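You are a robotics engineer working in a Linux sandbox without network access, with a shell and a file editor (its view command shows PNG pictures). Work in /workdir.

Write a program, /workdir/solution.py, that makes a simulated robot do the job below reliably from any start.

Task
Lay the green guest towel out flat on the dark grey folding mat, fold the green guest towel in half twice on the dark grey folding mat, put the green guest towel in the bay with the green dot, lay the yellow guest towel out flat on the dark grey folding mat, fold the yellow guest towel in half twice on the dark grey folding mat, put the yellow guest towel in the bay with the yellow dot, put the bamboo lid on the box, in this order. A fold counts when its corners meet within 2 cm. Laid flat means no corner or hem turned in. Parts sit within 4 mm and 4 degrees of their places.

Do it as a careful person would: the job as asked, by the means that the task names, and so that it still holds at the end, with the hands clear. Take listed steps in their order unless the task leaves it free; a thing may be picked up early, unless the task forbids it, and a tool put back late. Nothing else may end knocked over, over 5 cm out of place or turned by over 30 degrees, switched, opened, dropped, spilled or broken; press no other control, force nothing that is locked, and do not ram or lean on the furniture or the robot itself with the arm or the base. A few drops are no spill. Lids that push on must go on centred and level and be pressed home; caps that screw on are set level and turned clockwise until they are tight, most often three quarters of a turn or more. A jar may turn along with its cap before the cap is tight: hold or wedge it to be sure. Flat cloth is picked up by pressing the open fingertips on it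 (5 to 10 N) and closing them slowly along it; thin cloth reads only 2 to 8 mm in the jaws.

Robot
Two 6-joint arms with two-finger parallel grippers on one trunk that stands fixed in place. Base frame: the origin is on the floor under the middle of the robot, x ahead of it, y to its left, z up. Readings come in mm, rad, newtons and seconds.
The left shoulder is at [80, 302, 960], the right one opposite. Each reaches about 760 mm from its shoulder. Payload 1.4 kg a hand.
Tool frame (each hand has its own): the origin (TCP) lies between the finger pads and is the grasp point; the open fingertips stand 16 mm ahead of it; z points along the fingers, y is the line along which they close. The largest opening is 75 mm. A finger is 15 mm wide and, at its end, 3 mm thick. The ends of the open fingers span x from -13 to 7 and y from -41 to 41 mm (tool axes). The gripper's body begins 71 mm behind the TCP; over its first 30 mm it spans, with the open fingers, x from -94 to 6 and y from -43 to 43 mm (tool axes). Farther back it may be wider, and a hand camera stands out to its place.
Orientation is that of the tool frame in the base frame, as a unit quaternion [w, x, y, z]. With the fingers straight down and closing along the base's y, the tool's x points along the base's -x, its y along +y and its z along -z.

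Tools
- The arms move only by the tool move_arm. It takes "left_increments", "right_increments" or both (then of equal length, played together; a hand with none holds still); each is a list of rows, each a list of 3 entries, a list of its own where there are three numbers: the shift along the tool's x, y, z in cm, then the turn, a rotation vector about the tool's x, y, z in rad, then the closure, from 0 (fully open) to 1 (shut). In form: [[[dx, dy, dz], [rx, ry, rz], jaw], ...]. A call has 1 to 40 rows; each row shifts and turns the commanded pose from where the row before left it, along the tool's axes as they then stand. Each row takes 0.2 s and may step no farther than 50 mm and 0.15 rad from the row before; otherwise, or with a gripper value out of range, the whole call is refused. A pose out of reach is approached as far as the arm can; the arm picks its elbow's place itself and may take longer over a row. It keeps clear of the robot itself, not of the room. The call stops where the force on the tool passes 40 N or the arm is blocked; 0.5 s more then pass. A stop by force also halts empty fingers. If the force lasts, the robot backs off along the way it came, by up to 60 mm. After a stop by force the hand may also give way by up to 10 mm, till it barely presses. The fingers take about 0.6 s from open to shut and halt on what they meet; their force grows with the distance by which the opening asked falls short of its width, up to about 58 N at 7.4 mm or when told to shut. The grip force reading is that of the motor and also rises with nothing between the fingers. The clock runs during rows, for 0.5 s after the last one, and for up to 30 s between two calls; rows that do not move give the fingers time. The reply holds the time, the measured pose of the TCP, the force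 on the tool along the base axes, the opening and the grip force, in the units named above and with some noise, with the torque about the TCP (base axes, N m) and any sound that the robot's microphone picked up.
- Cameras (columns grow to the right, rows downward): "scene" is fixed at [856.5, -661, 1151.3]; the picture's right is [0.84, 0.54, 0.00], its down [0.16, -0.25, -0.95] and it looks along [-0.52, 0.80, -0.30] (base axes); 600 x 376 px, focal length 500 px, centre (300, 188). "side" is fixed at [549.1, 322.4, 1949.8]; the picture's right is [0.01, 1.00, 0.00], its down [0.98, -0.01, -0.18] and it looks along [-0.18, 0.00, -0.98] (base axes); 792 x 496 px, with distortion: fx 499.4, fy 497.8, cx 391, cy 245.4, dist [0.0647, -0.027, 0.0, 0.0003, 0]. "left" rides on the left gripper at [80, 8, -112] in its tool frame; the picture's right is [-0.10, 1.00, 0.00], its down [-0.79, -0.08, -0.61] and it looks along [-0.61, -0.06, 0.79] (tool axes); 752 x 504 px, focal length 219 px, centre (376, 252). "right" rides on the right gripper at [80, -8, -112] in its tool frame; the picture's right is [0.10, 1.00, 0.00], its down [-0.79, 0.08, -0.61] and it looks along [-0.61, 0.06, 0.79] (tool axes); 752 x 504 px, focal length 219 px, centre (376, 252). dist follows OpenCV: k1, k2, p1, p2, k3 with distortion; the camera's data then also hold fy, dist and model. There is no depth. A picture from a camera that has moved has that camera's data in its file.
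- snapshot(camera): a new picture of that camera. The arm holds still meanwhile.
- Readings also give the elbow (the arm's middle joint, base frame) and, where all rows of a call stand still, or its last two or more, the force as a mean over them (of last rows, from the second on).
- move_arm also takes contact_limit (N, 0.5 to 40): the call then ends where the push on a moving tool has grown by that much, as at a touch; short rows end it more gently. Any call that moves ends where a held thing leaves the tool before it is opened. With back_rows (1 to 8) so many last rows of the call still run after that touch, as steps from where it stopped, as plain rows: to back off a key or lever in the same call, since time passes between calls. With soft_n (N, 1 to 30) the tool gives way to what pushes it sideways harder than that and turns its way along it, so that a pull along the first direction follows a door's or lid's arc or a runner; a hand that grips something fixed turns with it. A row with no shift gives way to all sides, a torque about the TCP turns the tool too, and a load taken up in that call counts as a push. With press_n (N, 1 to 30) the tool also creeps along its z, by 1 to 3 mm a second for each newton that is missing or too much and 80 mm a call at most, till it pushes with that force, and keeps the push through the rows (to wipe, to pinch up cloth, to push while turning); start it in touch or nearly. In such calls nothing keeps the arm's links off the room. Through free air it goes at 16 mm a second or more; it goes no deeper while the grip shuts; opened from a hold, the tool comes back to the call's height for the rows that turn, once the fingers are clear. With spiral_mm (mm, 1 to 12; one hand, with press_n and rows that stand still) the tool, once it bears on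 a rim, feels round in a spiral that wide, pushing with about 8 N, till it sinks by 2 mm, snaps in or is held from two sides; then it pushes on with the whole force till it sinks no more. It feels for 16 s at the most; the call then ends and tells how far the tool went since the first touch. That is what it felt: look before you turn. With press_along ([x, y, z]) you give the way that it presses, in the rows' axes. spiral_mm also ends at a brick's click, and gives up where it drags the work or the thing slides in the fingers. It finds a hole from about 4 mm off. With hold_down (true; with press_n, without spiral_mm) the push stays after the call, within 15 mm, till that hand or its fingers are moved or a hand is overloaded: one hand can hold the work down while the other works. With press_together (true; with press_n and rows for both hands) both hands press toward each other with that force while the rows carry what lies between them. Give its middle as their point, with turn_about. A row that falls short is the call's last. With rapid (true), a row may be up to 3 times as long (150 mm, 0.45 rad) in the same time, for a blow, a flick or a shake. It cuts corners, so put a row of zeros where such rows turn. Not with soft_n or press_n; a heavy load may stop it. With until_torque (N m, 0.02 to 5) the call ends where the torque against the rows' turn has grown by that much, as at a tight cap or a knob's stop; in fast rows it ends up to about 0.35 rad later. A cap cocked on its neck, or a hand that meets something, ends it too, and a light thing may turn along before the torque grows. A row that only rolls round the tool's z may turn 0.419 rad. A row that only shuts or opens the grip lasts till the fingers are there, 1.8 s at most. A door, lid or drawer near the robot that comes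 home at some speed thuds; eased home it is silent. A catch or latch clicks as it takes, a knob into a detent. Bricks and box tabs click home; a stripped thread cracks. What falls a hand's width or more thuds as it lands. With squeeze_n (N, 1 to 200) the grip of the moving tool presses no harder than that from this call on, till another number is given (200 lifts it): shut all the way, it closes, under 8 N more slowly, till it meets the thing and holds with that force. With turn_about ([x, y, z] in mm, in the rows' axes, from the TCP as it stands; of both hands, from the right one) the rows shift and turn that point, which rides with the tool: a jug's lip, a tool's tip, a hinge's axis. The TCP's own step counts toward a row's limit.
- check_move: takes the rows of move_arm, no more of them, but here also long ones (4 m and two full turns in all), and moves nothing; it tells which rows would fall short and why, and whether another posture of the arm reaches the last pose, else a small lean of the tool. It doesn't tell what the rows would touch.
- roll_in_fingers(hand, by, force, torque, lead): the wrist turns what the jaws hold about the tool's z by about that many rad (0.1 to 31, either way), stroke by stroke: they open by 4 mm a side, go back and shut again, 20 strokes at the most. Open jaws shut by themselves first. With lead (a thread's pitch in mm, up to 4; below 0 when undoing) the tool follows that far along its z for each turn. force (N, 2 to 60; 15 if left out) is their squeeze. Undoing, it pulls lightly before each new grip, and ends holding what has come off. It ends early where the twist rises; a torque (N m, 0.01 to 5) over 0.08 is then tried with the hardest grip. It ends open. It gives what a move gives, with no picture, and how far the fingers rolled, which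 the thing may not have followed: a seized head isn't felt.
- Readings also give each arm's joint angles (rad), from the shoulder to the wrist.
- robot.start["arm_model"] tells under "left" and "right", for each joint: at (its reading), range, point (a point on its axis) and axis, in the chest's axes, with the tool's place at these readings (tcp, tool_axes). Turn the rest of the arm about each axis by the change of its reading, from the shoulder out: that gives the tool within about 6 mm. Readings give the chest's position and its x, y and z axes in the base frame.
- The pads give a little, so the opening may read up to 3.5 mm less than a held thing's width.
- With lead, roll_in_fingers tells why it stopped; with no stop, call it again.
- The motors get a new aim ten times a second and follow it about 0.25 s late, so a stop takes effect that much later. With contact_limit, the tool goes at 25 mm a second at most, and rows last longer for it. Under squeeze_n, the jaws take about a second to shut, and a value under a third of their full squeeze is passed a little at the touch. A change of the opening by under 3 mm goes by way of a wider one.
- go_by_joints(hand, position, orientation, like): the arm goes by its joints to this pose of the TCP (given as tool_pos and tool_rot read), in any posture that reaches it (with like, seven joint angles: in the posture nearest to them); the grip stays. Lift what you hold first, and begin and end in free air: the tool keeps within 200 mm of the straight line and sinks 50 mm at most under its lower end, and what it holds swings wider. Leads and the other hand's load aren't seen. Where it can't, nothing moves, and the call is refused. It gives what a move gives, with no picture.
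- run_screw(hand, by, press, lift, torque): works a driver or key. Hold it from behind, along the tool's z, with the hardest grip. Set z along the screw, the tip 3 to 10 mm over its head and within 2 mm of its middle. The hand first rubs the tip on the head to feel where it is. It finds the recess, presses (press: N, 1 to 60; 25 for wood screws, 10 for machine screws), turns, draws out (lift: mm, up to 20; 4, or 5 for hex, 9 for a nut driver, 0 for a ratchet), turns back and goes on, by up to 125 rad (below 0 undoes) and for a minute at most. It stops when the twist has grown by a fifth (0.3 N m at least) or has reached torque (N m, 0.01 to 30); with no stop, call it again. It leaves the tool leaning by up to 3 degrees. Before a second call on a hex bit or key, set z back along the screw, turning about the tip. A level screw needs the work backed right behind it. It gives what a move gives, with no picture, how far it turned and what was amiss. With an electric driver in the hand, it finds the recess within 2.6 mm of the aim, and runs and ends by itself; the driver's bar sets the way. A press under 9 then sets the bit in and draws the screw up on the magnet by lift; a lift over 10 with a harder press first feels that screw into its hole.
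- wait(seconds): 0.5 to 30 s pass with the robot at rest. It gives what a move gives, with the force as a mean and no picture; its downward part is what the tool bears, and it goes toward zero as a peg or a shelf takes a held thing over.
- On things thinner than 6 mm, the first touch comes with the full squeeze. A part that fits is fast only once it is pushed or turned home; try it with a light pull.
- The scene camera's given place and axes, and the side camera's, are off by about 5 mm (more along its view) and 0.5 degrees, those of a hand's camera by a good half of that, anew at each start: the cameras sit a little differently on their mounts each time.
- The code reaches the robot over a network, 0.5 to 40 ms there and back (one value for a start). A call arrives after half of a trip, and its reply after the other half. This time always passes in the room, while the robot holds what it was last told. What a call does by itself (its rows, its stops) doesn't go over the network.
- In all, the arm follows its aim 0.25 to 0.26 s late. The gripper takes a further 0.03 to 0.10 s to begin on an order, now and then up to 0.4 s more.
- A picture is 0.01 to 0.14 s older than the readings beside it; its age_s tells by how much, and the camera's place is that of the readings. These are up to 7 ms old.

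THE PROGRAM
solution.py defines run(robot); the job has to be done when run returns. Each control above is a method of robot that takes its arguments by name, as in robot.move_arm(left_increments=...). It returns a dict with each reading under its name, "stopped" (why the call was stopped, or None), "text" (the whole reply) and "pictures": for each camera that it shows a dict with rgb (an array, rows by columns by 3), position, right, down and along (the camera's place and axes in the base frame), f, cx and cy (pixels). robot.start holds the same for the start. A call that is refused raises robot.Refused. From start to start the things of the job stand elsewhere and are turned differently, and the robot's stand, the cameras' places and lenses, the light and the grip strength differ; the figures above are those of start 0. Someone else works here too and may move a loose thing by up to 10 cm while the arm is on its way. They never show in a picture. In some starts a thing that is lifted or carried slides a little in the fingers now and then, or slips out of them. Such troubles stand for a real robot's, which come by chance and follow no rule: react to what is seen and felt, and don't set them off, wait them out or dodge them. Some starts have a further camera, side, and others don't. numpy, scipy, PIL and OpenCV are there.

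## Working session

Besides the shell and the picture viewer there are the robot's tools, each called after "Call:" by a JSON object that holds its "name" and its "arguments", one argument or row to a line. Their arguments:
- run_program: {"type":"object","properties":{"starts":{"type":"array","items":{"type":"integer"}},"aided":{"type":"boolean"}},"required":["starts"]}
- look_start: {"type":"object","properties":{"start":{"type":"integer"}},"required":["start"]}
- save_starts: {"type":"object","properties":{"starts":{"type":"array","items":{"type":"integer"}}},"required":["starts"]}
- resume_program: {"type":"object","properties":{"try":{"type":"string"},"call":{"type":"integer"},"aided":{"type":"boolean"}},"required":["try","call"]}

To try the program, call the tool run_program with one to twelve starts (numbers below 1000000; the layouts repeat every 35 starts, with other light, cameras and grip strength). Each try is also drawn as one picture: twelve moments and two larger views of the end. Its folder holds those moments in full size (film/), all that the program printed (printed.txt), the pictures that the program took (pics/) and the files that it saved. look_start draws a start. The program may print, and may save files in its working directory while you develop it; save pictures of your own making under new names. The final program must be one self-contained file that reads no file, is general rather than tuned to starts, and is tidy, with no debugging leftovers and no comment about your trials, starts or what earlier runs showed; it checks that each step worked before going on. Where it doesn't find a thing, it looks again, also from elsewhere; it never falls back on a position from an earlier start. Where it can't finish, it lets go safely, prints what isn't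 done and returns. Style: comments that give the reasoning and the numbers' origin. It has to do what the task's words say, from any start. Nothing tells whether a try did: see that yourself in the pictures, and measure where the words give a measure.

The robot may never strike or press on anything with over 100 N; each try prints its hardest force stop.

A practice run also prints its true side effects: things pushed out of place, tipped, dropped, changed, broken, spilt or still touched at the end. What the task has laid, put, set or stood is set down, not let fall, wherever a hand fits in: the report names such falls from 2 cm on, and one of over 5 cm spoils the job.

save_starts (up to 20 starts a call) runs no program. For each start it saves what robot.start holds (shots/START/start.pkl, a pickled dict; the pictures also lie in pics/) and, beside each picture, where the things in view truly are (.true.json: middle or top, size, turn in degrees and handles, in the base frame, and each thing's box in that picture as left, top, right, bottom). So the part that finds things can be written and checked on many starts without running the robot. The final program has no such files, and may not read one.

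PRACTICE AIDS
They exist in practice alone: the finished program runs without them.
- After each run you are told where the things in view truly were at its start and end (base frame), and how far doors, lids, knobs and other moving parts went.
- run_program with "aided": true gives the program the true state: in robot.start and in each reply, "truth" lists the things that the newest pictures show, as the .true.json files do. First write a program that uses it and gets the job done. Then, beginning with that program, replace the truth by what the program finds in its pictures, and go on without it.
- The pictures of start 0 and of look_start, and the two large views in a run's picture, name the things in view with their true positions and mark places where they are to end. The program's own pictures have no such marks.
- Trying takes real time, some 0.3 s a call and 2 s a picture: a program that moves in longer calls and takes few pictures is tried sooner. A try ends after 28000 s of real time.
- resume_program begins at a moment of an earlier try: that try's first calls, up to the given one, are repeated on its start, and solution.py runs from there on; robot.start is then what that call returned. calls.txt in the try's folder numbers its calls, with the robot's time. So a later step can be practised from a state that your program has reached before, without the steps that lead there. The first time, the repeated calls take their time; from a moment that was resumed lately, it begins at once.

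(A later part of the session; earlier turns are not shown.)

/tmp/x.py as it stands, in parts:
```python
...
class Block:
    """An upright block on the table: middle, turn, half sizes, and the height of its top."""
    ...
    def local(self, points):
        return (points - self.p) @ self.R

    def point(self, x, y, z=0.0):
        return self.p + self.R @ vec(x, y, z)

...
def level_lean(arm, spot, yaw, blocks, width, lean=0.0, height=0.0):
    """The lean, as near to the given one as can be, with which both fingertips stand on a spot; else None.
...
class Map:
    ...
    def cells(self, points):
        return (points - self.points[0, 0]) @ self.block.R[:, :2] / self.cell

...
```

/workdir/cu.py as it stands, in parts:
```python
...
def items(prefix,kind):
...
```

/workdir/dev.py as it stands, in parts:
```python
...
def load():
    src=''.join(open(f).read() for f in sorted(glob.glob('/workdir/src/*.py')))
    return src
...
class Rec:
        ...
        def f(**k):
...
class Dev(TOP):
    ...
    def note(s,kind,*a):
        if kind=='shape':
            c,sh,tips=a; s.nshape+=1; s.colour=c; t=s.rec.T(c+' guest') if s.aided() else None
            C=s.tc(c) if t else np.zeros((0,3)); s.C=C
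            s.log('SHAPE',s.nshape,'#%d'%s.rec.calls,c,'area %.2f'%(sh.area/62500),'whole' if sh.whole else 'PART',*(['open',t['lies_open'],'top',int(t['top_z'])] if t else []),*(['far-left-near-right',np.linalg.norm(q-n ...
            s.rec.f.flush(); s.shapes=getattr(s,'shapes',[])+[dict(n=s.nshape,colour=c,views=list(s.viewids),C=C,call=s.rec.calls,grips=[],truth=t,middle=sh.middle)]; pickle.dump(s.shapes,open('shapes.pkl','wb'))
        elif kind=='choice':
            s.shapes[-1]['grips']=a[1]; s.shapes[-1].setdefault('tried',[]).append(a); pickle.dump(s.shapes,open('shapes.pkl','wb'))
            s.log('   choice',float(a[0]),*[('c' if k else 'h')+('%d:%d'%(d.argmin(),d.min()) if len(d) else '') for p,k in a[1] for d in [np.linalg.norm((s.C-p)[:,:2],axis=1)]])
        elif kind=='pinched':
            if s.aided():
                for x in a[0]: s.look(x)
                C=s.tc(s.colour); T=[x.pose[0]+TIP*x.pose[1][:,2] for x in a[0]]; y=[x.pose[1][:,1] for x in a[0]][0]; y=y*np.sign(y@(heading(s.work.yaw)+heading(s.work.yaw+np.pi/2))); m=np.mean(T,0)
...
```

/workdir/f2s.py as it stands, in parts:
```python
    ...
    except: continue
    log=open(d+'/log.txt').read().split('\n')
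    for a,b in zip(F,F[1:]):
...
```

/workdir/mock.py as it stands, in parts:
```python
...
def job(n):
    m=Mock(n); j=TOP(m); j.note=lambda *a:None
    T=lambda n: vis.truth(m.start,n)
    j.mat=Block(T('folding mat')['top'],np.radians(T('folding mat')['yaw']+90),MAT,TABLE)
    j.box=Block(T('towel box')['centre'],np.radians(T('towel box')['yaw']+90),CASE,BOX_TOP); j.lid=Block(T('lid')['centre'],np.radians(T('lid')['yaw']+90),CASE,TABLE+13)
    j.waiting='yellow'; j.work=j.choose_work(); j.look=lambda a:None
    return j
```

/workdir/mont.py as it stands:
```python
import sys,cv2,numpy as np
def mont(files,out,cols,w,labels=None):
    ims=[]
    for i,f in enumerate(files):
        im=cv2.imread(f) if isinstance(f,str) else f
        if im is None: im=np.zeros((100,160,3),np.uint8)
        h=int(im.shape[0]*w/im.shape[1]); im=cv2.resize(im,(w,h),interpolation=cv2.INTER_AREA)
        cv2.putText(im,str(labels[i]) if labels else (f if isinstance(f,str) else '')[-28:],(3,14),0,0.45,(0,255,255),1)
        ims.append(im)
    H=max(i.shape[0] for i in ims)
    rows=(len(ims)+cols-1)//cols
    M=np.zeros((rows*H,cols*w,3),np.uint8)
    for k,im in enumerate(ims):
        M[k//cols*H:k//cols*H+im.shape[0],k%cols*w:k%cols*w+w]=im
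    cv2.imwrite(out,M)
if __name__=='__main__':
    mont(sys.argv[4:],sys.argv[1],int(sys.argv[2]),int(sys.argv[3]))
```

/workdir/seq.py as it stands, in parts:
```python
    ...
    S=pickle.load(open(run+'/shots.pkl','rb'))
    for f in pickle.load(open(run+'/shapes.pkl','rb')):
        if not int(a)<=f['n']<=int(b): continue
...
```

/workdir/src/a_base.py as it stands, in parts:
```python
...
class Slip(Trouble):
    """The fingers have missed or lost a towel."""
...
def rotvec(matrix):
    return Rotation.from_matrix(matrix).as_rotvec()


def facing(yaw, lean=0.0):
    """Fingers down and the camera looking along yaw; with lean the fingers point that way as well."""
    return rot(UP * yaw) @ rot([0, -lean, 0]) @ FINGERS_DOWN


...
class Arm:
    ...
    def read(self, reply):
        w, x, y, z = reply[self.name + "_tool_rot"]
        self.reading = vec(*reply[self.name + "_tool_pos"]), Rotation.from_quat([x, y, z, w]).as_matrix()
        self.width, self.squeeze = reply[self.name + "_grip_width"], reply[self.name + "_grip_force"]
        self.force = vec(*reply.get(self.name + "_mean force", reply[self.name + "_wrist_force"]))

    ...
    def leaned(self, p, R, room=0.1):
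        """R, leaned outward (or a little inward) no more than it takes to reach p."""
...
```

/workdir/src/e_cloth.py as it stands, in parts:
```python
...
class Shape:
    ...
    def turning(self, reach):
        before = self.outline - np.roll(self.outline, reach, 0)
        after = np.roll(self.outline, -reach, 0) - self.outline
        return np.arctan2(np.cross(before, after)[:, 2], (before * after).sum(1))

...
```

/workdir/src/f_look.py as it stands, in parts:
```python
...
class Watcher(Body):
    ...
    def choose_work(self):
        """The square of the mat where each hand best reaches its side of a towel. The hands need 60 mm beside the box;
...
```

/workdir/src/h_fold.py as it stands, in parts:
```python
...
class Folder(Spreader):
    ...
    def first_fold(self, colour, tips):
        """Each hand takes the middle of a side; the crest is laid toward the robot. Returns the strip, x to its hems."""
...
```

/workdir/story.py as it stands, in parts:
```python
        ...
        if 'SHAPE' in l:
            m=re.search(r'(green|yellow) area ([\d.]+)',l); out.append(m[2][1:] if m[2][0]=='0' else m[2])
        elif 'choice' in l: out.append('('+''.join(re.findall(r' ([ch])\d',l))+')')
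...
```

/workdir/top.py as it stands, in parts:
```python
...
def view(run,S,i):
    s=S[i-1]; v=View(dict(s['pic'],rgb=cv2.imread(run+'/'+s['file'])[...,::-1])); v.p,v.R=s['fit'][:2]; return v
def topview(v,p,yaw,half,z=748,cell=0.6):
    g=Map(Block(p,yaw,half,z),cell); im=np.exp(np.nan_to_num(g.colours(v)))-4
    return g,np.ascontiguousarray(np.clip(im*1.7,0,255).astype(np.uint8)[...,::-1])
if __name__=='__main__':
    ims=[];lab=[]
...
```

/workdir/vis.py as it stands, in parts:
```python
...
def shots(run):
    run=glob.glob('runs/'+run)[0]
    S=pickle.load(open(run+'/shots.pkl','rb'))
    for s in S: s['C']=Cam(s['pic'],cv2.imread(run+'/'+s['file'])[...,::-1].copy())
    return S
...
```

```bash
cd /workdir && cat > rounds.py <<'E'
import pickle,glob,sys,re,numpy as np,collections
from dev import *
T=collections.defaultdict(list)
for d in sorted(sum((glob.glob('runs/'+p+'*') for p in sys.argv[1:]),[])):
    try: S=pickle.load(open(d+'/shapes.pkl','rb'))
    except: continue
    log=open(d+'/log.txt').read().split('\n')
    idx={int(re.search(r'SHAPE (\d+)',l)[1]):k for k,l in enumerate(log) if 'SHAPE' in l}
    S=[s for s in S if s['n']]
    for a,b in zip(S,S[1:]):
        if not a['grips'] or not len(a['C']): continue
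        seg=log[idx[a['n']]:idx[b['n']]+1]
        if any('FOLD' in l or 'trouble' in l for l in seg): continue
        A0,A1=(float(re.search(r'area ([\d.]+)',l)[1]) for l in(seg[0],seg[-1]))
        sq='far-left' in seg[-1]
        kinds=[];ks=[]
        for p,c in a['grips']:
            dd=np.linalg.norm((a['C']-p)[:,:2],axis=1); ks.append(dd.argmin())
            kinds.append(('T' if dd.min()<52 else 'f') if c else 'h')
        key=''.join(sorted(kinds))
        w=[float(x) for l in seg if ' pinch ' in l for x in re.findall(r"\('[lr]', ([\d.]+)",l)][-len(kinds):]
        if key=='TT':
            # order of own_corners
            key+=str(sorted(ks))[1:-1].replace(', ','')
        T[key].append((A0,A1,sq,max(w) if w else 0))
for k,v in sorted(T.items()):
    v=np.array(v); print(k.ljust(6),len(v),'before %.2f after %.2f square %.2f'%tuple(v[:,:3].mean(0)),'after',np.percentile(v[:,1],[10,30,50,70,90]).round(2),'thick>6: %.2f'%(v[:,3]>6).mean(), 'sq|thin %.2f'%v[v[:,3]<=6,2].mean(),'after|thin %.2f'%v[v[:,3]<=6,1].mean(),'after|thick %.2f'%v[v[:,3]>6,1].mean())
E
python rounds.py 061 062 2>/dev/null; cat seq.py
```

```text
T      70 before 0.40 after 0.47 square 0.00 after [0.29 0.39 0.5  0.54 0.61] thick>6: 0.21 sq|thin 0.00 after|thin 0.50 after|thick 0.33
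TTnp.int64(0)np.int64(1) 26 before 0.73 after 0.89 square 0.50 after [0.6  0.88 0.98 1.02 1.04] thick>6: 0.35 sq|thin 0.71 after|thin 0.96 after|thick 0.75
TTnp.int64(0)np.int64(2) 5 before 0.45 after 0.58 square 0.20 after [0.45 0.47 0.49 0.54 0.81] thick>6: 0.80 sq|thin 0.00 after|thin 0.55 after|thick 0.59
TTnp.int64(0)np.int64(3) 26 before 0.81 after 0.90 square 0.46 after [0.74 0.88 0.95 1.   1.04] thick>6: 0.31 sq|thin 0.44 after|thin 0.91 after|thick 0.88
TTnp.int64(1)np.int64(2) 31 before 0.76 after 0.93 square 0.58 after [0.72 0.91 1.01 1.02 1.04] thick>6: 0.35 sq|thin 0.65 after|thin 0.99 after|thick 0.82
TTnp.int64(1)np.int64(3) 5 before 0.45 after 0.70 square 0.40 after [0.44 0.49 0.59 0.91 1.  ] thick>6: 0.80 sq|thin 1.00 after|thin 1.01 after|thick 0.62
TTnp.int64(2)np.int64(3) 39 before 0.63 after 0.94 square 0.56 after [0.57 0.99 1.01 1.03 1.05] thick>6: 0.36 sq|thin 0.56 after|thin 0.99 after|thick 0.86
Tf     15 before 0.39 after 0.44 square 0.00 after [0.3  0.37 0.41 0.49 0.58] thick>6: 0.87 sq|thin 0.00 after|thin 0.55 after|thick 0.42
Th     132 before 0.61 after 0.66 square 0.09 after [0.43 0.53 0.68 0.78 0.92] thick>6: 0.73 sq|thin 0.22 after|thin 0.81 after|thick 0.61
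f      50 before 0.40 after 0.40 square 0.00 after [0.24 0.38 0.42 0.45 0.5 ] thick>6: 0.12 sq|thin 0.00 after|thin 0.41 after|thick 0.32
ff     7 before 0.42 after 0.52 square 0.00 after [0.44 0.47 0.5  0.55 0.61] thick>6: 0.86 sq|thin 0.00 after|thin 0.69 after|thick 0.49
fh     22 before 0.53 after 0.61 square 0.09 after [0.43 0.5  0.56 0.67 0.88] thick>6: 0.82 sq|thin 0.50 after|thin 0.92 after|thick 0.55
"""top views of the logged shapes: seq.py RUN first last [cols]"""
import sys,glob,pickle
from dev import *
from mont import mont
from top import view,topview
ims=[];lab=[]
for spec in sys.argv[2:]:
    r,a,b=spec.split(':'); run=glob.glob('runs/'+r)[0]
    S=pickle.load(open(run+'/shots.pkl','rb'))
    for f in pickle.load(open(run+'/shapes.pkl','rb')):
        if not int(a)<=f['n']<=int(b): continue
        mid=f['C'].mean(0) if len(f['C']) else f['middle']
        g,im=topview(view(run,S,f['views'][0]),mid,np.pi,(190,190),745,1.0); im=np.ascontiguousarray(im)
        for k,c in enumerate(g.cells(f['C']) if len(f['C']) else []): cv2.putText(im,str(k),(int(c[1])-4,int(c[0])+4),0,0.5,(0,0,255),2)
        for p,k in f['grips']:
            c=g.cells(p[None])[0]; cv2.circle(im,(int(c[1]),int(c[0])),8,(255,0,0) if k else (255,255,0),2)
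        ims.append(im); lab.append('%s #%d'%(r.replace('_start','/'),f['n']))
cols=int(sys.argv[1]); mont(ims,'view/a.png',cols,1500//cols,lab)
```

```bash
cd /workdir && cat > aft.py <<'E'
"""aft.py KEY first count: top views after rounds of that kind"""
import pickle,glob,sys,re,numpy as np,collections
from dev import *
from mont import mont
from top import view,topview
def rounds(prefixes):
  for d in sorted(sum((glob.glob('runs/'+p+'*') for p in prefixes),[])):
    try: S=pickle.load(open(d+'/shapes.pkl','rb'))
    except: continue
    log=open(d+'/log.txt').read().split('\n')
    idx={int(re.search(r'SHAPE (\d+)',l)[1]):k for k,l in enumerate(log) if 'SHAPE' in l}
    S=[s for s in S if s['n']]
    for a,b in zip(S,S[1:]):
        if not a['grips'] or not len(a['C']): continue
        seg=log[idx[a['n']]:idx[b['n']]+1]
        if any('FOLD' in l or 'trouble' in l for l in seg): continue
        kinds=[];ks=[]
        for p,c in a['grips']:
            dd=np.linalg.norm((a['C']-p)[:,:2],axis=1); ks.append(int(dd.argmin()))
            kinds.append(('T' if dd.min()<52 else 'f') if c else 'h')
        key=''.join(sorted(kinds))
        w=[float(x) for l in seg if ' pinch ' in l for x in re.findall(r"\('[lr]', ([\d.]+)",l)][-len(kinds):]
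        if key=='TT': key+='d' if abs(ks[0]-ks[1])==2 else 'n'
        yield d,a,b,key+('+' if max(w)>6 else '-'),ks,w
def pic(d,f,k=0):
    S=pickle.load(open(d+'/shots.pkl','rb'))
    g,im=topview(view(d,S,f['views'][k]),f['C'].mean(0),np.pi,(190,190),745,1.0); im=np.ascontiguousarray(im)
    for k,c in enumerate(g.cells(f['C'])): cv2.putText(im,str(k),(int(c[1])-4,int(c[0])+4),0,0.5,(0,0,255),2)
    for p,k in f['grips']:
        c=g.cells(p[None])[0]; cv2.circle(im,(int(c[1]),int(c[0])),8,(255,0,0) if k else (255,255,0),2)
    return im
if __name__=='__main__':
    ims=[];lab=[]; a0=int(sys.argv[2]); both=len(sys.argv)>4
    for d,a,b,key,ks,w in [r for r in rounds(['061','062']) if re.fullmatch(sys.argv[1],r[3])][a0:a0+int(sys.argv[3])]:
        if both: ims.append(pic(d,a)); lab.append('%s %s'%(key,w))
        ims.append(pic(d,b)); lab.append('%s#%d %s'%(d[5:].replace('_start','/'),b['n'],ks))
    mont(ims,'view/a.png',6,260,lab)
E
python aft.py 'T-' 0 30
```

```text
(no output)
```

View /workdir/view/a.png

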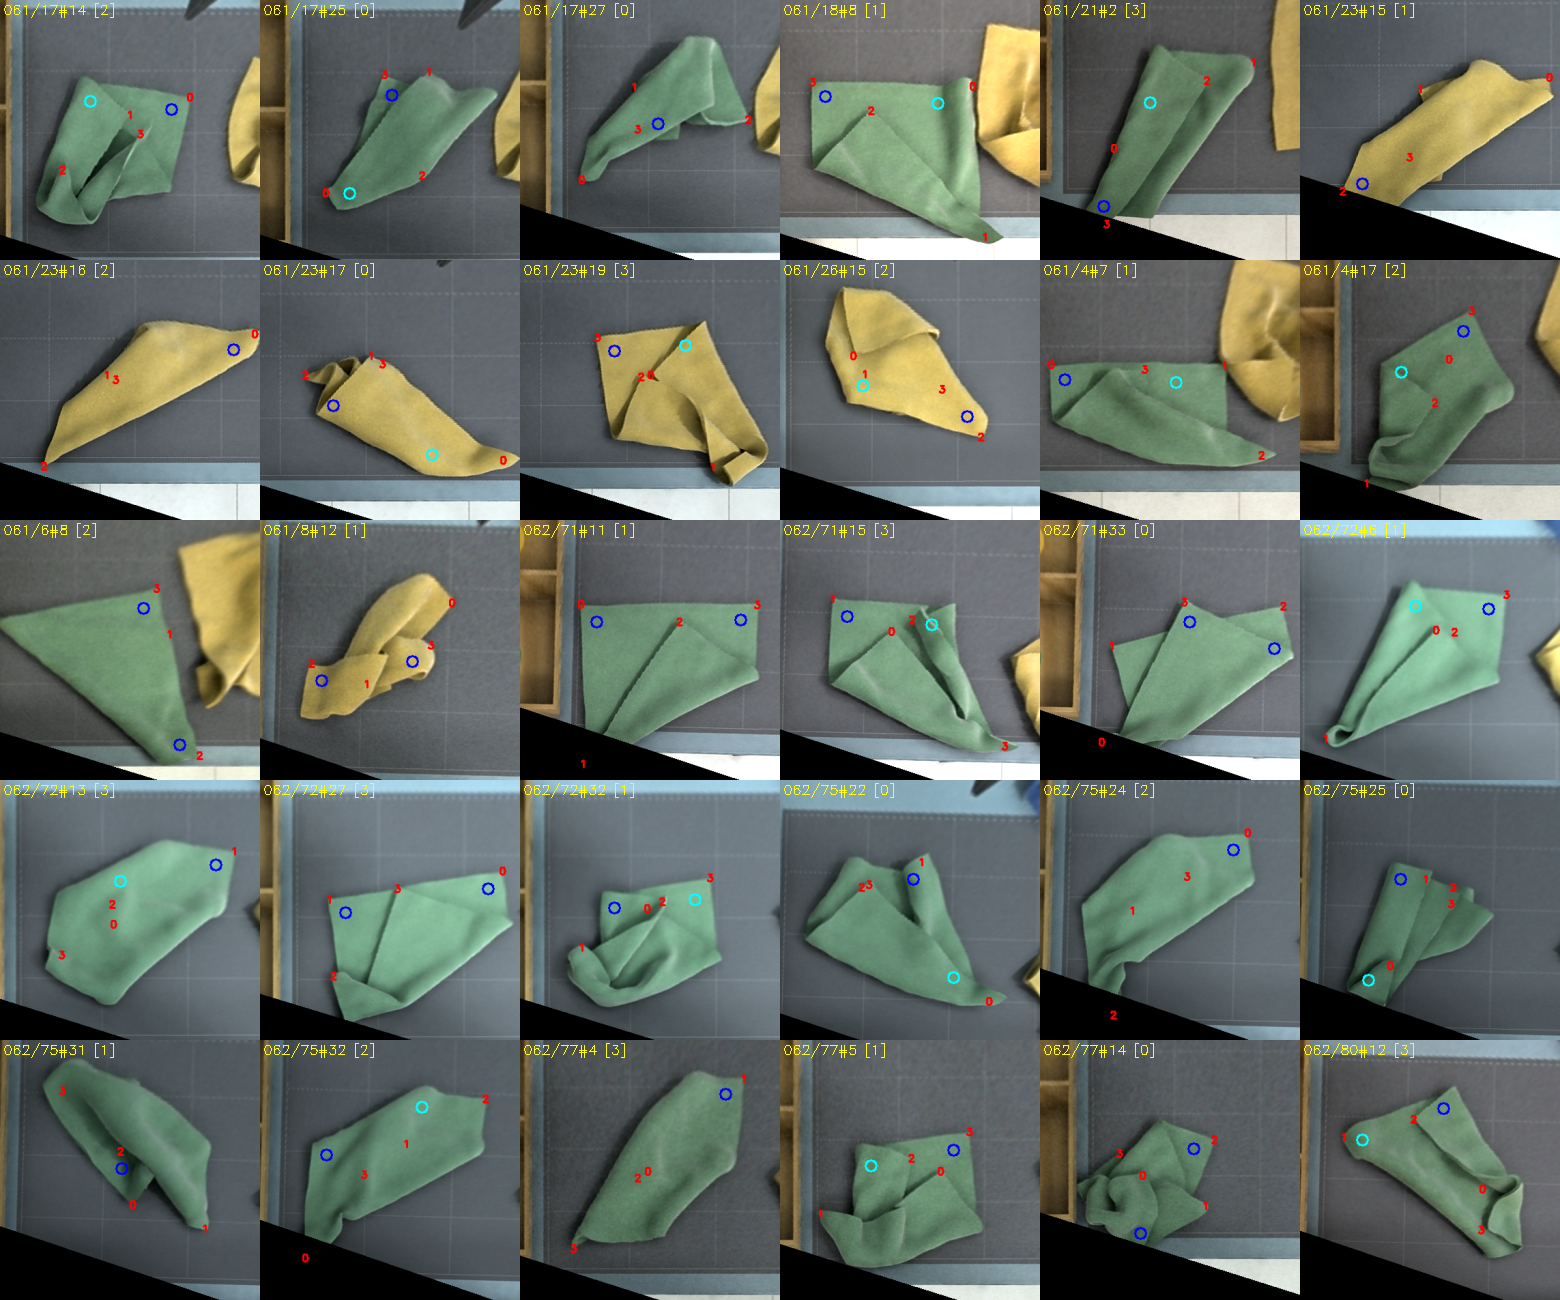

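```bash
cd /workdir && python aft.py 'Th\+' 30 18 both
```

```text
(no output)
```

View /workdir/view/a.png

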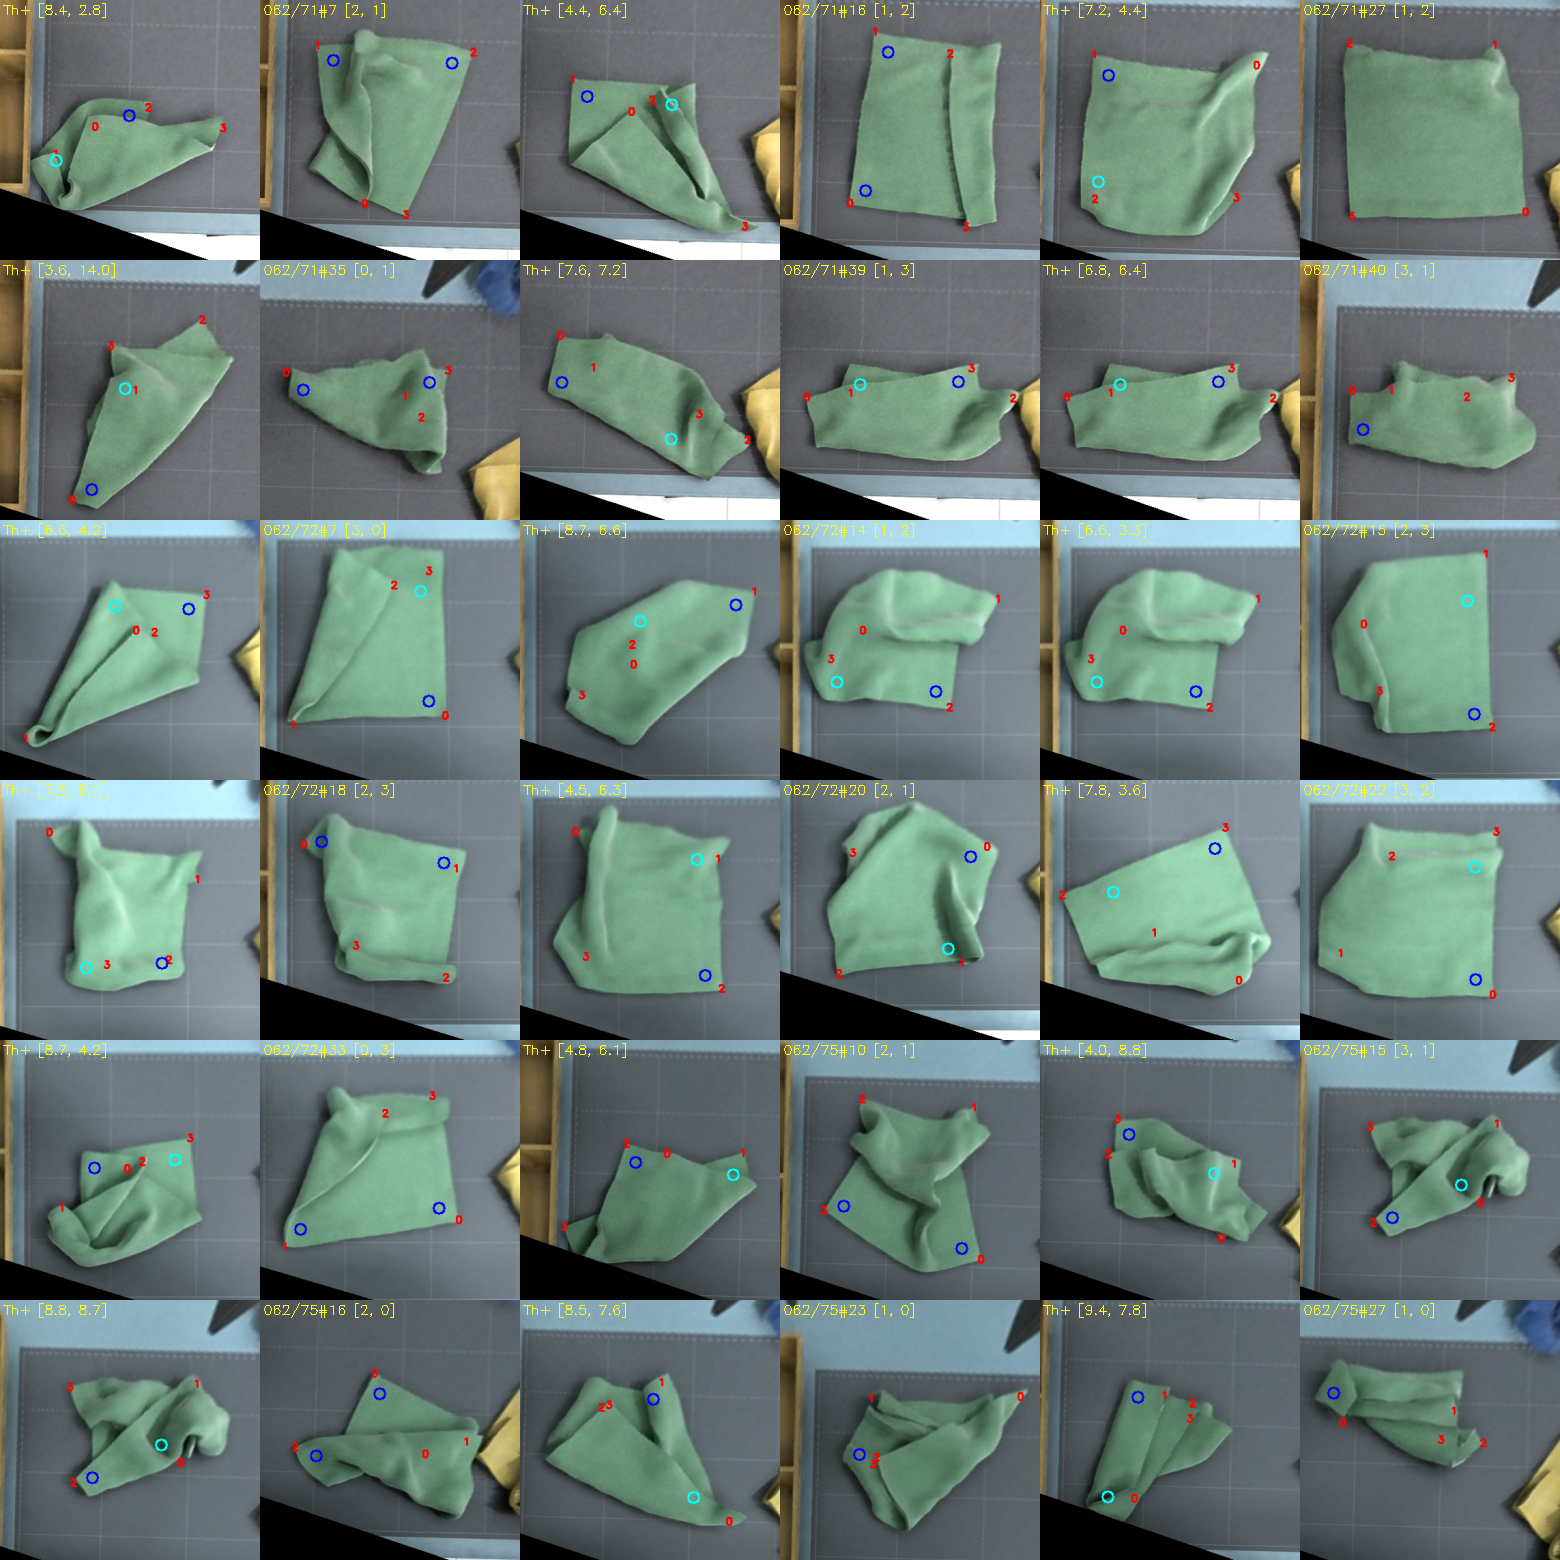

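```bash
cd /workdir && grep -h -A1 "   top  " runs/062_*/log.txt | grep -v '^--' | cut -c1-190; cat f1r.py; python f1r.py 2>&1 | tail -30
```

```text
[341/148.2]    top      tip [44, -28, 73] lean 0.46 e [76, 76, -13, -23] n [30, 31, 18, 17] z [7, 13, 109, 85] seen-true [1.0, 4.0] seen-end [34.0, 42.0]
[349/151.1]    end right way 1 flap 33.05 moved 214.75 z 29.22
[2436/953.9]    top      tip [40, -34, 68] lean 0.44 e [68, 75, -11, -14] n [46, 37, 20, 22] z [3, 9, 100, 83] seen-true [4.0, -3.0] seen-end [29.0, 46.0]
[2448/958.0]    end right way 1 flap 34.07 moved 217.18 z 30.58
[368/150.3]    top      tip [44, -23, 75] lean 0.64 e [79, 81, -21, -22] n [22, 29, 11, 7] z [6, 12, 112, 86] seen-true [2.0, 10.0] seen-end [43.0, 48.0]
[382/155.1]    end right way 1 flap 34.18 moved 213.9 z 29.95
[850/348.2]    top      tip [23, -35, 80] lean 0.30 e [78, 82, 3, -16] n [43, 37, 37, 16] z [3, 8, 97, 102] seen-true [3.0, -2.0] seen-end [37.0, 40.0]
[860/350.9]    end left way 1 flap 42.67 moved 180.26 z 30.24
[2474/898.8]    top      tip [28, -38, 75] lean 0.30 e [77, 80, 3, -12] n [43, 38, 38, 27] z [4, 15, 91, 93] seen-true [2.0, 11.0] seen-end [34.0, 52.0]
[2483/901.4]    end left way 1 flap 40.98 moved 189.16 z 29.34
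[2818/1030.2]    top      tip [22, -27, 75] lean 0.38 e [82, 87, 2, -13] n [33, 35, 38, 6] z [3, 11, 93, 95] seen-true [3.0, 4.0] seen-end [43.0, 40.0]
[2825/1032.0]    end left way 1 flap 41.89 moved 177.85 z 28.56
[613/246.4]    top      tip [43, -26, 76] lean 0.52 e [85, 85, -21, -29] n [20, 23, 21, 11] z [3, 8, 99, 80] seen-true [2.0, 4.0] seen-end [47.0, 38.0]
[626/250.6]    end right way 1 flap 33.74 moved 213.49 z 28.15
[1830/668.9]    top      tip [32, -27, 68] lean 0.62 e [81, 80, -24, -26] n [27, 31, 15, 11] z [10, 20, 99, 85] seen-true [3.0, 19.0] seen-end [27.0, 57.0]
[1846/673.5]    end right way 1 flap 32.75 moved 222.26 z 29.58
[2329/851.2]    top      tip [28, -38, 77] lean 0.29 e [77, 83, 3, -13] n [47, 40, 38, 34] z [3, 6, 92, 84] seen-true [3.0, -3.0] seen-end [36.0, 40.0]
[2337/853.9]    end left way 1 flap 40.72 moved 190.1 z 30.82
[2834/1042.1]    top      tip [27, -30, 77] lean 0.30 e [77, 78, -8, 6] n [37, 36, 22, 40] z [4, 9, 94, 93] seen-true [-0.0, 1.0] seen-end [32.0, 38.0]
[2839/1043.9]    end left way 1 flap 39.92 moved 186.07 z 28.86
[380/161.2]    top      tip [37, -21, 79] lean 0.51 e [82, 83, 0, -17] n [22, 26, 11, 10] z [7, 14, 115, 94] seen-true [2.0, 9.0] seen-end [40.0, 44.0]
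[388/163.9]    end right way 1 flap 36.54 moved 205.47 z 31.39
[1809/671.7]    top      tip [38, -31, 70] lean 0.51 e [79, 77, -11, -25] n [33, 28, 18, 18] z [3, 8, 103, 91] seen-true [1.0, -0.0] seen-end [32.0, 38.0]
[1818/674.5]    end right way 1 flap 36.19 moved 207.69 z 27.31
[495/182.9]    top      tip [41, -32, 71] lean 0.53 e [80, 78, -1, -22] n [36, 34, 14, 12] z [3, 16, 112, 86] seen-true [1.0, 5.0] seen-end [34.0, 46.0]
[507/185.7]    end right way 1 flap 32.78 moved 213.72 z 29.65
[1980/680.1]    top      tip [34, -29, 73] lean 0.51 e [86, 90, -20, -14] n [30, 29, 14, 16] z [3, 11, 93, 106] seen-true [3.0, 6.0] seen-end [44.0, 43.0]
[1992/683.7]    end right way 1 flap 34.36 moved 211.91 z 28.29
[2796/967.1]    top      tip [38, -30, 70] lean 0.52 e [87, 88, -2, -20] n [32, 30, 18, 13] z [5, 16, 111, 84] seen-true [2.0, 7.0] seen-end [42.0, 42.0]
[2810/970.5]    end right way 1 flap 32.17 moved 214.04 z 28.04
[498/211.0]    top      tip [55, -17, 62] lean 0.51 e [68, 70, -19, -19] n [17, 17, 22, 19] z [5, 11, 89, 77] seen-true [3.0, 10.0] seen-end [43.0, 48.0]
[515/216.0]    end right way 1 flap 34.22 moved 211.65 z 28.78
[2002/791.0]    top      tip [42, -31, 64] lean 0.47 e [70, 81, 1, -15] n [45, 31, 27, 9] z [3, 9, 99, 90] seen-true [5.0, -4.0] seen-end [30.0, 40.0]
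[2013/794.4]    end right way 1 flap 34.2 moved 217.4 z 27.91
[1504/494.3]    top      tip [27, -32, 78] lean 0.29 e [78, 83, 7, -11] n [41, 39, 33, 25] z [3, 7, 99, 86] seen-true [2.0, 1.0] seen-end [36.0, 42.0]
[1514/497.0]    end left way 1 flap 40.86 moved 186.33 z 29.98
[369/149.0]    top      tip [40, -24, 72] lean 0.58 e [81, 83, -5, -19] n [26, 27, 13, 9] z [7, 13, 117, 86] seen-true [4.0, 13.0] seen-end [42.0, 51.0]
[379/151.9]    end right way 1 flap 33.21 moved 212.32 z 29.82
[1717/658.3]    top      tip [40, -30, 68] lean 0.58 e [79, 83, -6, -21] n [36, 30, 10, 14] z [3, 8, 109, 85] seen-true [2.0, -3.0] seen-end [39.0, 37.0]
[1727/661.2]    end right way 1 flap 34.28 moved 212.28 z 28.12
[2830/1110.5]    top      tip [37, -29, 73] lean 0.55 e [76, 76, -18, -19] n [38, 32, 13, 23] z [6, 13, 92, 85] seen-true [1.0, 5.0] seen-end [30.0, 50.0]
[2849/1115.5]    end right way 1 flap 33.96 moved 212.12 z 27.48
[351/159.1]    top      tip [36, -28, 73] lean 0.48 e [76, 74, -11, -16] n [34, 35, 17, 7] z [8, 13, 102, 88] seen-true [0.0, 5.0] seen-end [28.0, 45.0]
[362/162.7]    end right way 1 flap 36.17 moved 206.53 z 28.35
import subprocess,re,numpy as np
X=[];Y=[]
for l in subprocess.run('python f1s.py 062',shell=True,capture_output=True,text=True).stdout.strip().split('\n'):
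    lab=list(map(int,l[3:7])); m=re.findall(r'([FN]) n *([+-]\d+) e *([+-]\d+)',l); c=eval(re.findall(r'\]  (\[.*?\]) miss',l)[0])
    s=[1 if k=='F' else -1 for k,_,_ in m]; Y.append([s[0]*int(m[0][1]),s[1]*int(m[1][1]),s[0]*int(m[0][2]),s[1]*int(m[1][2])]); X.append([c[lab[0]]+c[lab[3]],c[lab[1]]+c[lab[2]],1])
X=np.array(X,float);Y=np.array(Y,float)
B=np.linalg.lstsq(X,Y,rcond=None)[0]; print(B.round(2),(Y-X@B).std(0),Y.mean(0),Y.std(0))
M=Y@np.array([[.5,.5,0,0],[-.5,.5,0,0],[0,0,.5,.5]]).T; print('mean n, half slant, e',M.mean(0),M.std(0)); B=np.linalg.lstsq(X,M,rcond=None)[0]; print(B.round(2),(M-X@B).std(0))
[[ 0.46  0.27 -0.15 -0.12]
 [ 0.53  0.96  0.1   0.11]
 [-1.   10.53  3.86  4.3 ]] [4.41969341 3.90950808 4.90624411 3.4468959 ] [-5.82926829  4.87804878  4.26829268  4.48780488] [5.85142234 6.17704295 5.06554305 3.61650654]
mean n, half slant, e [-0.47560976  5.35365854  4.37804878] [5.20430312 3.01872995 4.14049085]
[[ 0.37 -0.1  -0.14]
 [ 0.75  0.22  0.11]
 [ 4.76  5.76  4.08]] [3.17615503 2.70573666 3.9702111 ]
```

```bash
cd /workdir && cat mock.py t8.py
```

```text
from dev import *
import vis
class Mock:
    """follows commands exactly; no pictures"""
    class Refused(Exception): pass
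    def __init__(s,n):
        s.start=vis.start(n); s.r={k:v for k,v in s.start.items() if k not in('pictures',)}; s.r.update(stopped=None,text=''); s.t=0; s.hold=4.0
    def move_arm(s,**k):
        for h in HANDS:
            rows=k.get(h+'_increments')
            if not rows: continue
            w,x,y,z=s.r[h+'_tool_rot']; R=Rotation.from_quat([x,y,z,w]).as_matrix(); p=vec(*s.r[h+'_tool_pos'])
            for d,t,j in rows: p=p+R@vec(*d)*10; R=R@rot(t)
            x,y,z,w=Rotation.from_matrix(R).as_quat(); s.r[h+'_tool_rot']=[w,x,y,z]; s.r[h+'_tool_pos']=p.tolist(); s.r[h+'_grip_width']=max(75*(1-j),s.hold); n=len(rows)
        s.r['time']+=n*.2+.5
        return dict(s.r)
    def check_move(s,**k): return dict(text='')
def job(n):
    m=Mock(n); j=TOP(m); j.note=lambda *a:None
    T=lambda n: vis.truth(m.start,n)
    j.mat=Block(T('folding mat')['top'],np.radians(T('folding mat')['yaw']+90),MAT,TABLE)
    j.box=Block(T('towel box')['centre'],np.radians(T('towel box')['yaw']+90),CASE,BOX_TOP); j.lid=Block(T('lid')['centre'],np.radians(T('lid')['yaw']+90),CASE,TABLE+13)
    j.waiting='yellow'; j.work=j.choose_work(); j.look=lambda a:None
    return j
from mock import *
import sys
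for n in map(int,sys.argv[1:]):
  j=job(n); out=[]
  if j.box.local(j.mat.point(-100,0))[0]>0: j.box=Block(j.box.p,j.box.yaw+np.pi,CASE,BOX_TOP)
  for col in COLOURS:
    j.waiting='yellow' if col=='green' else None; j.work=j.choose_work(); r='%s w%s'%(col[0],j.mat.local(j.work.p)[:2].round().astype(int).tolist())
    N,E=heading(j.work.yaw),heading(j.work.yaw+np.pi/2)*j.boxward(j.work)
    got={}
    def fs(c): raise Slip('x')
    j.find_strip=fs
    try: j.first_fold(col,np.array([j.work.point(127*x,127*y) for x,y in((1,1),(-1,1),(-1,-1),(1,-1))]))
    except Slip: pass
    except Trouble as t: r+=' F1:'+str(t)
    strip=Block(j.places.get(col,j.work.p),j.work.yaw,(64,127),TABLE); r+=' s%s'%j.work.local(strip.p)[:2].round().astype(int).tolist()
    def peek(corner,N,E,boxed):
        for o,h in itertools.product((12,0,-20,-45),(215,190) if boxed else (175,)):
            try: j.peer(corner-10*(N+E),(o+10)*(N+E),h); return '' if o==12 else '(%d)'%o
            except Trouble: pass
        return '(NO)'
    for e in (E,-E): r+=peek(at(strip.point(64,0)+127*e,752),N,e,False)
    stack=Block(strip.p+37*E,strip.yaw,(65,65),TABLE); r+=' '+peek(at(stack.p+63*(N+E),765),N,E,False)
    j.outlines={col:0}; notes=[]; j.note=lambda *a:notes.append(a)
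    try: ok=j.stow(col,stack,E); r+='S' if ok else 'NOSTOW'
    except Trouble as t: r+=' '+str(t); ok=False
    if ok:
        a=notes[0]; r+=' %s %.2f t%d e%d'%(a[1][0],a[2],np.degrees(-np.arctan2(a[5][1],a[5][0])),round(a[6]-15))
        r+=peek(at(j.bay(col)+60*sum(j.open_corner),772),*j.open_corner,True)
        try: j.take_out(col)
        except Trouble as t: r+=' TAKE:'+str(t)
    out.append(r.ljust(48))
  print(str(n).ljust(3),j.mat.p[:2].astype(int),'box',int(np.degrees(wrap(j.box.yaw-j.mat.yaw))),*out,flush=True)
```

```bash
cd /workdir && cat > t11.py <<'E'
from mock import *
import sys
for n in range(1,35):
  j=job(n); out=[]
  for col in COLOURS:
    j.waiting='yellow' if col=='green' else None; j.work=j.choose_work(); r='%s w%s'%(col[0],j.mat.local(j.work.p)[:2].round().astype(int).tolist())
    def fs(c): raise Slip('x')
    j.find_strip=fs
    try: j.first_fold(col,np.array([j.work.point(127*x,127*y) for x,y in((1,1),(-1,1),(-1,-1),(1,-1))]))
    except Slip: pass
    except Trouble as t: r+=' F1:'+str(t)
    strip=Block(j.places.get(col,j.work.p),j.work.yaw,(64,127),TABLE); r+=' s%s'%strip.p[:2].round().astype(int).tolist()
    for arm,side in ((j.left,1),(j.right,-1),(j.right,1)):
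        way=side*strip.R[:,1]; edge=strip.point(64-END_DEPTH,0)-127*way; spot=edge+11*way
        lean=level_lean(arm,spot,strip.yaw,j.blocks,END_WIDTH,0)
        if lean is None: r+='  --- '; continue
        R=facing(strip.yaw,lean); over,away=turning(spot,edge+197*way,R)
        try: ex=max(np.linalg.norm(rotvec(arm.leaned(w.p,w.R,0.05)@w.R.T)) for w in over+away)
        except Trouble: ex=9
        r+=' %s%+d:%.2f/%.2f'%(arm.name[0],side,lean,ex)
    out.append(r.ljust(75))
  print(str(n).ljust(3),j.mat.p[:2].astype(int),int(np.degrees(j.mat.yaw)),*out,flush=True)
E
python t11.py
```

```text
1   [465 -95] 0 g w[-40, 85] s[438, -10] l+1:0.53/0.00 r-1:0.45/0.00 r+1:0.00/1.07          y w[-40, 85] s[438, -10] l+1:0.53/0.00 r-1:0.45/0.00 r+1:0.00/1.07         
2   [415   5] 0 g w[10, 85] s[458, 60] l+1:0.38/0.00  ---  r+1:0.00/1.35                    y w[10, -5] s[438, 0] l+1:0.53/0.00 r-1:0.53/0.00 r+1:0.00/1.10            
3   [465 -95] 0 g w[-40, 85] s[438, -10] l+1:0.53/0.00 r-1:0.45/0.00 r+1:0.00/1.07          y w[-40, 85] s[438, -10] l+1:0.53/0.00 r-1:0.45/0.00 r+1:0.00/1.07         
4   [465 -95] 0 g w[-40, 85] s[438, -10] l+1:0.53/0.00 r-1:0.45/0.00 r+1:0.00/1.07          y w[-40, 85] s[438, -10] l+1:0.53/0.00 r-1:0.45/0.00 r+1:0.00/1.07         
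5   [415 -45] 0 g w[10, 85] s[438, 40] l+1:0.30/0.00 r-1:0.68/0.00 r+1:0.00/1.22            y w[10, 45] s[438, 0] l+1:0.53/0.00 r-1:0.53/0.00 r+1:0.00/1.10            
6   [415 -95] 0 g w[10, 85] s[438, -10] l+1:0.53/0.00 r-1:0.45/0.00 r+1:0.00/1.07           y w[10, 85] s[438, -10] l+1:0.53/0.00 r-1:0.45/0.00 r+1:0.00/1.07          
7   [465   5] 0 g w[-40, 85] s[458, 60] l+1:0.38/0.00  ---  r+1:0.00/1.35                   y w[-40, -5] s[438, 0] l+1:0.53/0.00 r-1:0.53/0.00 r+1:0.00/1.10           
8   [415 -45] 0 g w[10, 85] s[438, 40] l+1:0.30/0.00 r-1:0.68/0.00 r+1:0.00/1.22            y w[10, 45] s[438, 0] l+1:0.53/0.00 r-1:0.53/0.00 r+1:0.00/1.10            
9   [ 415 -145] 0 g w[10, 85] s[448, -40] l+1:0.75/0.00 r-1:0.38/0.00 r+1:0.00/1.00           y w[10, 85] s[448, -40] l+1:0.75/0.00 r-1:0.38/0.00 r+1:0.00/1.00          
10  [365 -95] 0 g w[40, 85] s[438, -10] l+1:0.53/0.00 r-1:0.45/0.00 r+1:0.00/1.07           y w[40, 85] s[438, -10] l+1:0.53/0.00 r-1:0.45/0.00 r+1:0.00/1.07          
11  [ 365 -145] 0 g w[40, 85] s[448, -40] l+1:0.75/0.00 r-1:0.38/0.00 r+1:0.00/1.00           y w[40, 85] s[448, -40] l+1:0.75/0.00 r-1:0.38/0.00 r+1:0.00/1.00          
12  [465 -45] 0 g w[-40, 85] s[438, 40] l+1:0.30/0.00 r-1:0.68/0.00 r+1:0.00/1.22           y w[-40, 45] s[438, 0] l+1:0.53/0.00 r-1:0.53/0.00 r+1:0.00/1.10           
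13  [465   5] 0 g w[-40, 85] s[458, 60] l+1:0.38/0.00  ---  r+1:0.00/1.35                   y w[-40, -5] s[438, 0] l+1:0.53/0.00 r-1:0.53/0.00 r+1:0.00/1.10           
14  [365   5] 0 g w[40, 85] s[458, 60] l+1:0.38/0.00  ---  r+1:0.00/1.35                    y w[40, -5] s[438, 0] l+1:0.53/0.00 r-1:0.53/0.00 r+1:0.00/1.10            
15  [365 -45] 0 g w[40, 85] s[438, 40] l+1:0.30/0.00 r-1:0.68/0.00 r+1:0.00/1.22            y w[40, 45] s[438, 0] l+1:0.53/0.00 r-1:0.53/0.00 r+1:0.00/1.10            
16  [ 465 -145] 0 g w[-40, 85] s[448, -40] l+1:0.75/0.00 r-1:0.38/0.00 r+1:0.00/1.00          y w[-40, 85] s[448, -40] l+1:0.75/0.00 r-1:0.38/0.00 r+1:0.00/1.00         
17  [415 -45] 0 g w[10, 85] s[438, 40] l+1:0.30/0.00 r-1:0.68/0.00 r+1:0.00/1.22            y w[10, 45] s[438, 0] l+1:0.53/0.00 r-1:0.53/0.00 r+1:0.00/1.10            
18  [465 -95] 0 g w[-40, 85] s[438, -10] l+1:0.53/0.00 r-1:0.45/0.00 r+1:0.00/1.07          y w[-40, 85] s[438, -10] l+1:0.53/0.00 r-1:0.45/0.00 r+1:0.00/1.07         
19  [465 -45] 0 g w[-40, 85] s[438, 40] l+1:0.30/0.00 r-1:0.68/0.00 r+1:0.00/1.22           y w[-40, 45] s[438, 0] l+1:0.53/0.00 r-1:0.53/0.00 r+1:0.00/1.10           
20  [515 -95] 0 g w[-40, 85] s[438, -10] l+1:0.53/0.00 r-1:0.45/0.00 r+1:0.00/1.07          y w[-40, 85] s[438, -10] l+1:0.53/0.00 r-1:0.45/0.00 r+1:0.00/1.07         
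21  [ 465 -145] 0 g w[-40, 85] s[448, -40] l+1:0.75/0.00 r-1:0.38/0.00 r+1:0.00/1.00          y w[-40, 85] s[448, -40] l+1:0.75/0.00 r-1:0.38/0.00 r+1:0.00/1.00         
22  [ 415 -145] 0 g w[10, 85] s[448, -40] l+1:0.75/0.00 r-1:0.38/0.00 r+1:0.00/1.00           y w[10, 85] s[448, -40] l+1:0.75/0.00 r-1:0.38/0.00 r+1:0.00/1.00          
23  [465   5] 0 g w[-40, 85] s[458, 60] l+1:0.38/0.00  ---  r+1:0.00/1.35                   y w[-40, -5] s[438, 0] l+1:0.53/0.00 r-1:0.53/0.00 r+1:0.00/1.10           
24  [ 465 -145] 0 g w[-40, 85] s[448, -40] l+1:0.75/0.00 r-1:0.38/0.00 r+1:0.00/1.00          y w[-40, 85] s[448, -40] l+1:0.75/0.00 r-1:0.38/0.00 r+1:0.00/1.00         
25  [465   5] 0 g w[-40, 85] s[458, 60] l+1:0.38/0.00  ---  r+1:0.00/1.35                   y w[-40, -5] s[438, 0] l+1:0.53/0.00 r-1:0.53/0.00 r+1:0.00/1.10           
26  [ 415 -145] 0 g w[10, 85] s[448, -40] l+1:0.75/0.00 r-1:0.38/0.00 r+1:0.00/1.00           y w[10, 85] s[448, -40] l+1:0.75/0.00 r-1:0.38/0.00 r+1:0.00/1.00          
27  [ 415 -145] 0 g w[10, 85] s[448, -40] l+1:0.75/0.00 r-1:0.38/0.00 r+1:0.00/1.00           y w[10, 85] s[448, -40] l+1:0.75/0.00 r-1:0.38/0.00 r+1:0.00/1.00          
28  [465 -95] 0 g w[-40, 85] s[438, -10] l+1:0.53/0.00 r-1:0.45/0.00 r+1:0.00/1.07          y w[-40, 85] s[438, -10] l+1:0.53/0.00 r-1:0.45/0.00 r+1:0.00/1.07         
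29  [ 465 -145] 0 g w[-40, 85] s[448, -40] l+1:0.75/0.00 r-1:0.38/0.00 r+1:0.00/1.00          y w[-40, 85] s[448, -40] l+1:0.75/0.00 r-1:0.38/0.00 r+1:0.00/1.00         
30  [ 415 -145] 0 g w[10, 85] s[448, -40] l+1:0.75/0.00 r-1:0.38/0.00 r+1:0.00/1.00           y w[10, 85] s[448, -40] l+1:0.75/0.00 r-1:0.38/0.00 r+1:0.00/1.00          
31  [365 -45] 0 g w[40, 85] s[438, 40] l+1:0.30/0.00 r-1:0.68/0.00 r+1:0.00/1.22            y w[40, 45] s[438, 0] l+1:0.53/0.00 r-1:0.53/0.00 r+1:0.00/1.10            
32  [ 415 -145] 0 g w[10, 85] s[448, -40] l+1:0.75/0.00 r-1:0.38/0.00 r+1:0.00/1.00           y w[10, 85] s[448, -40] l+1:0.75/0.00 r-1:0.38/0.00 r+1:0.00/1.00          
33  [465 -95] 0 g w[-40, 85] s[438, -10] l+1:0.53/0.00 r-1:0.45/0.00 r+1:0.00/1.07          y w[-40, 85] s[438, -10] l+1:0.53/0.00 r-1:0.45/0.00 r+1:0.00/1.07         
34  [465 -45] 0 g w[-40, 85] s[438, 40] l+1:0.30/0.00 r-1:0.68/0.00 r+1:0.00/1.22           y w[-40, 45] s[438, 0] l+1:0.53/0.00 r-1:0.53/0.00 r+1:0.00/1.10           
```

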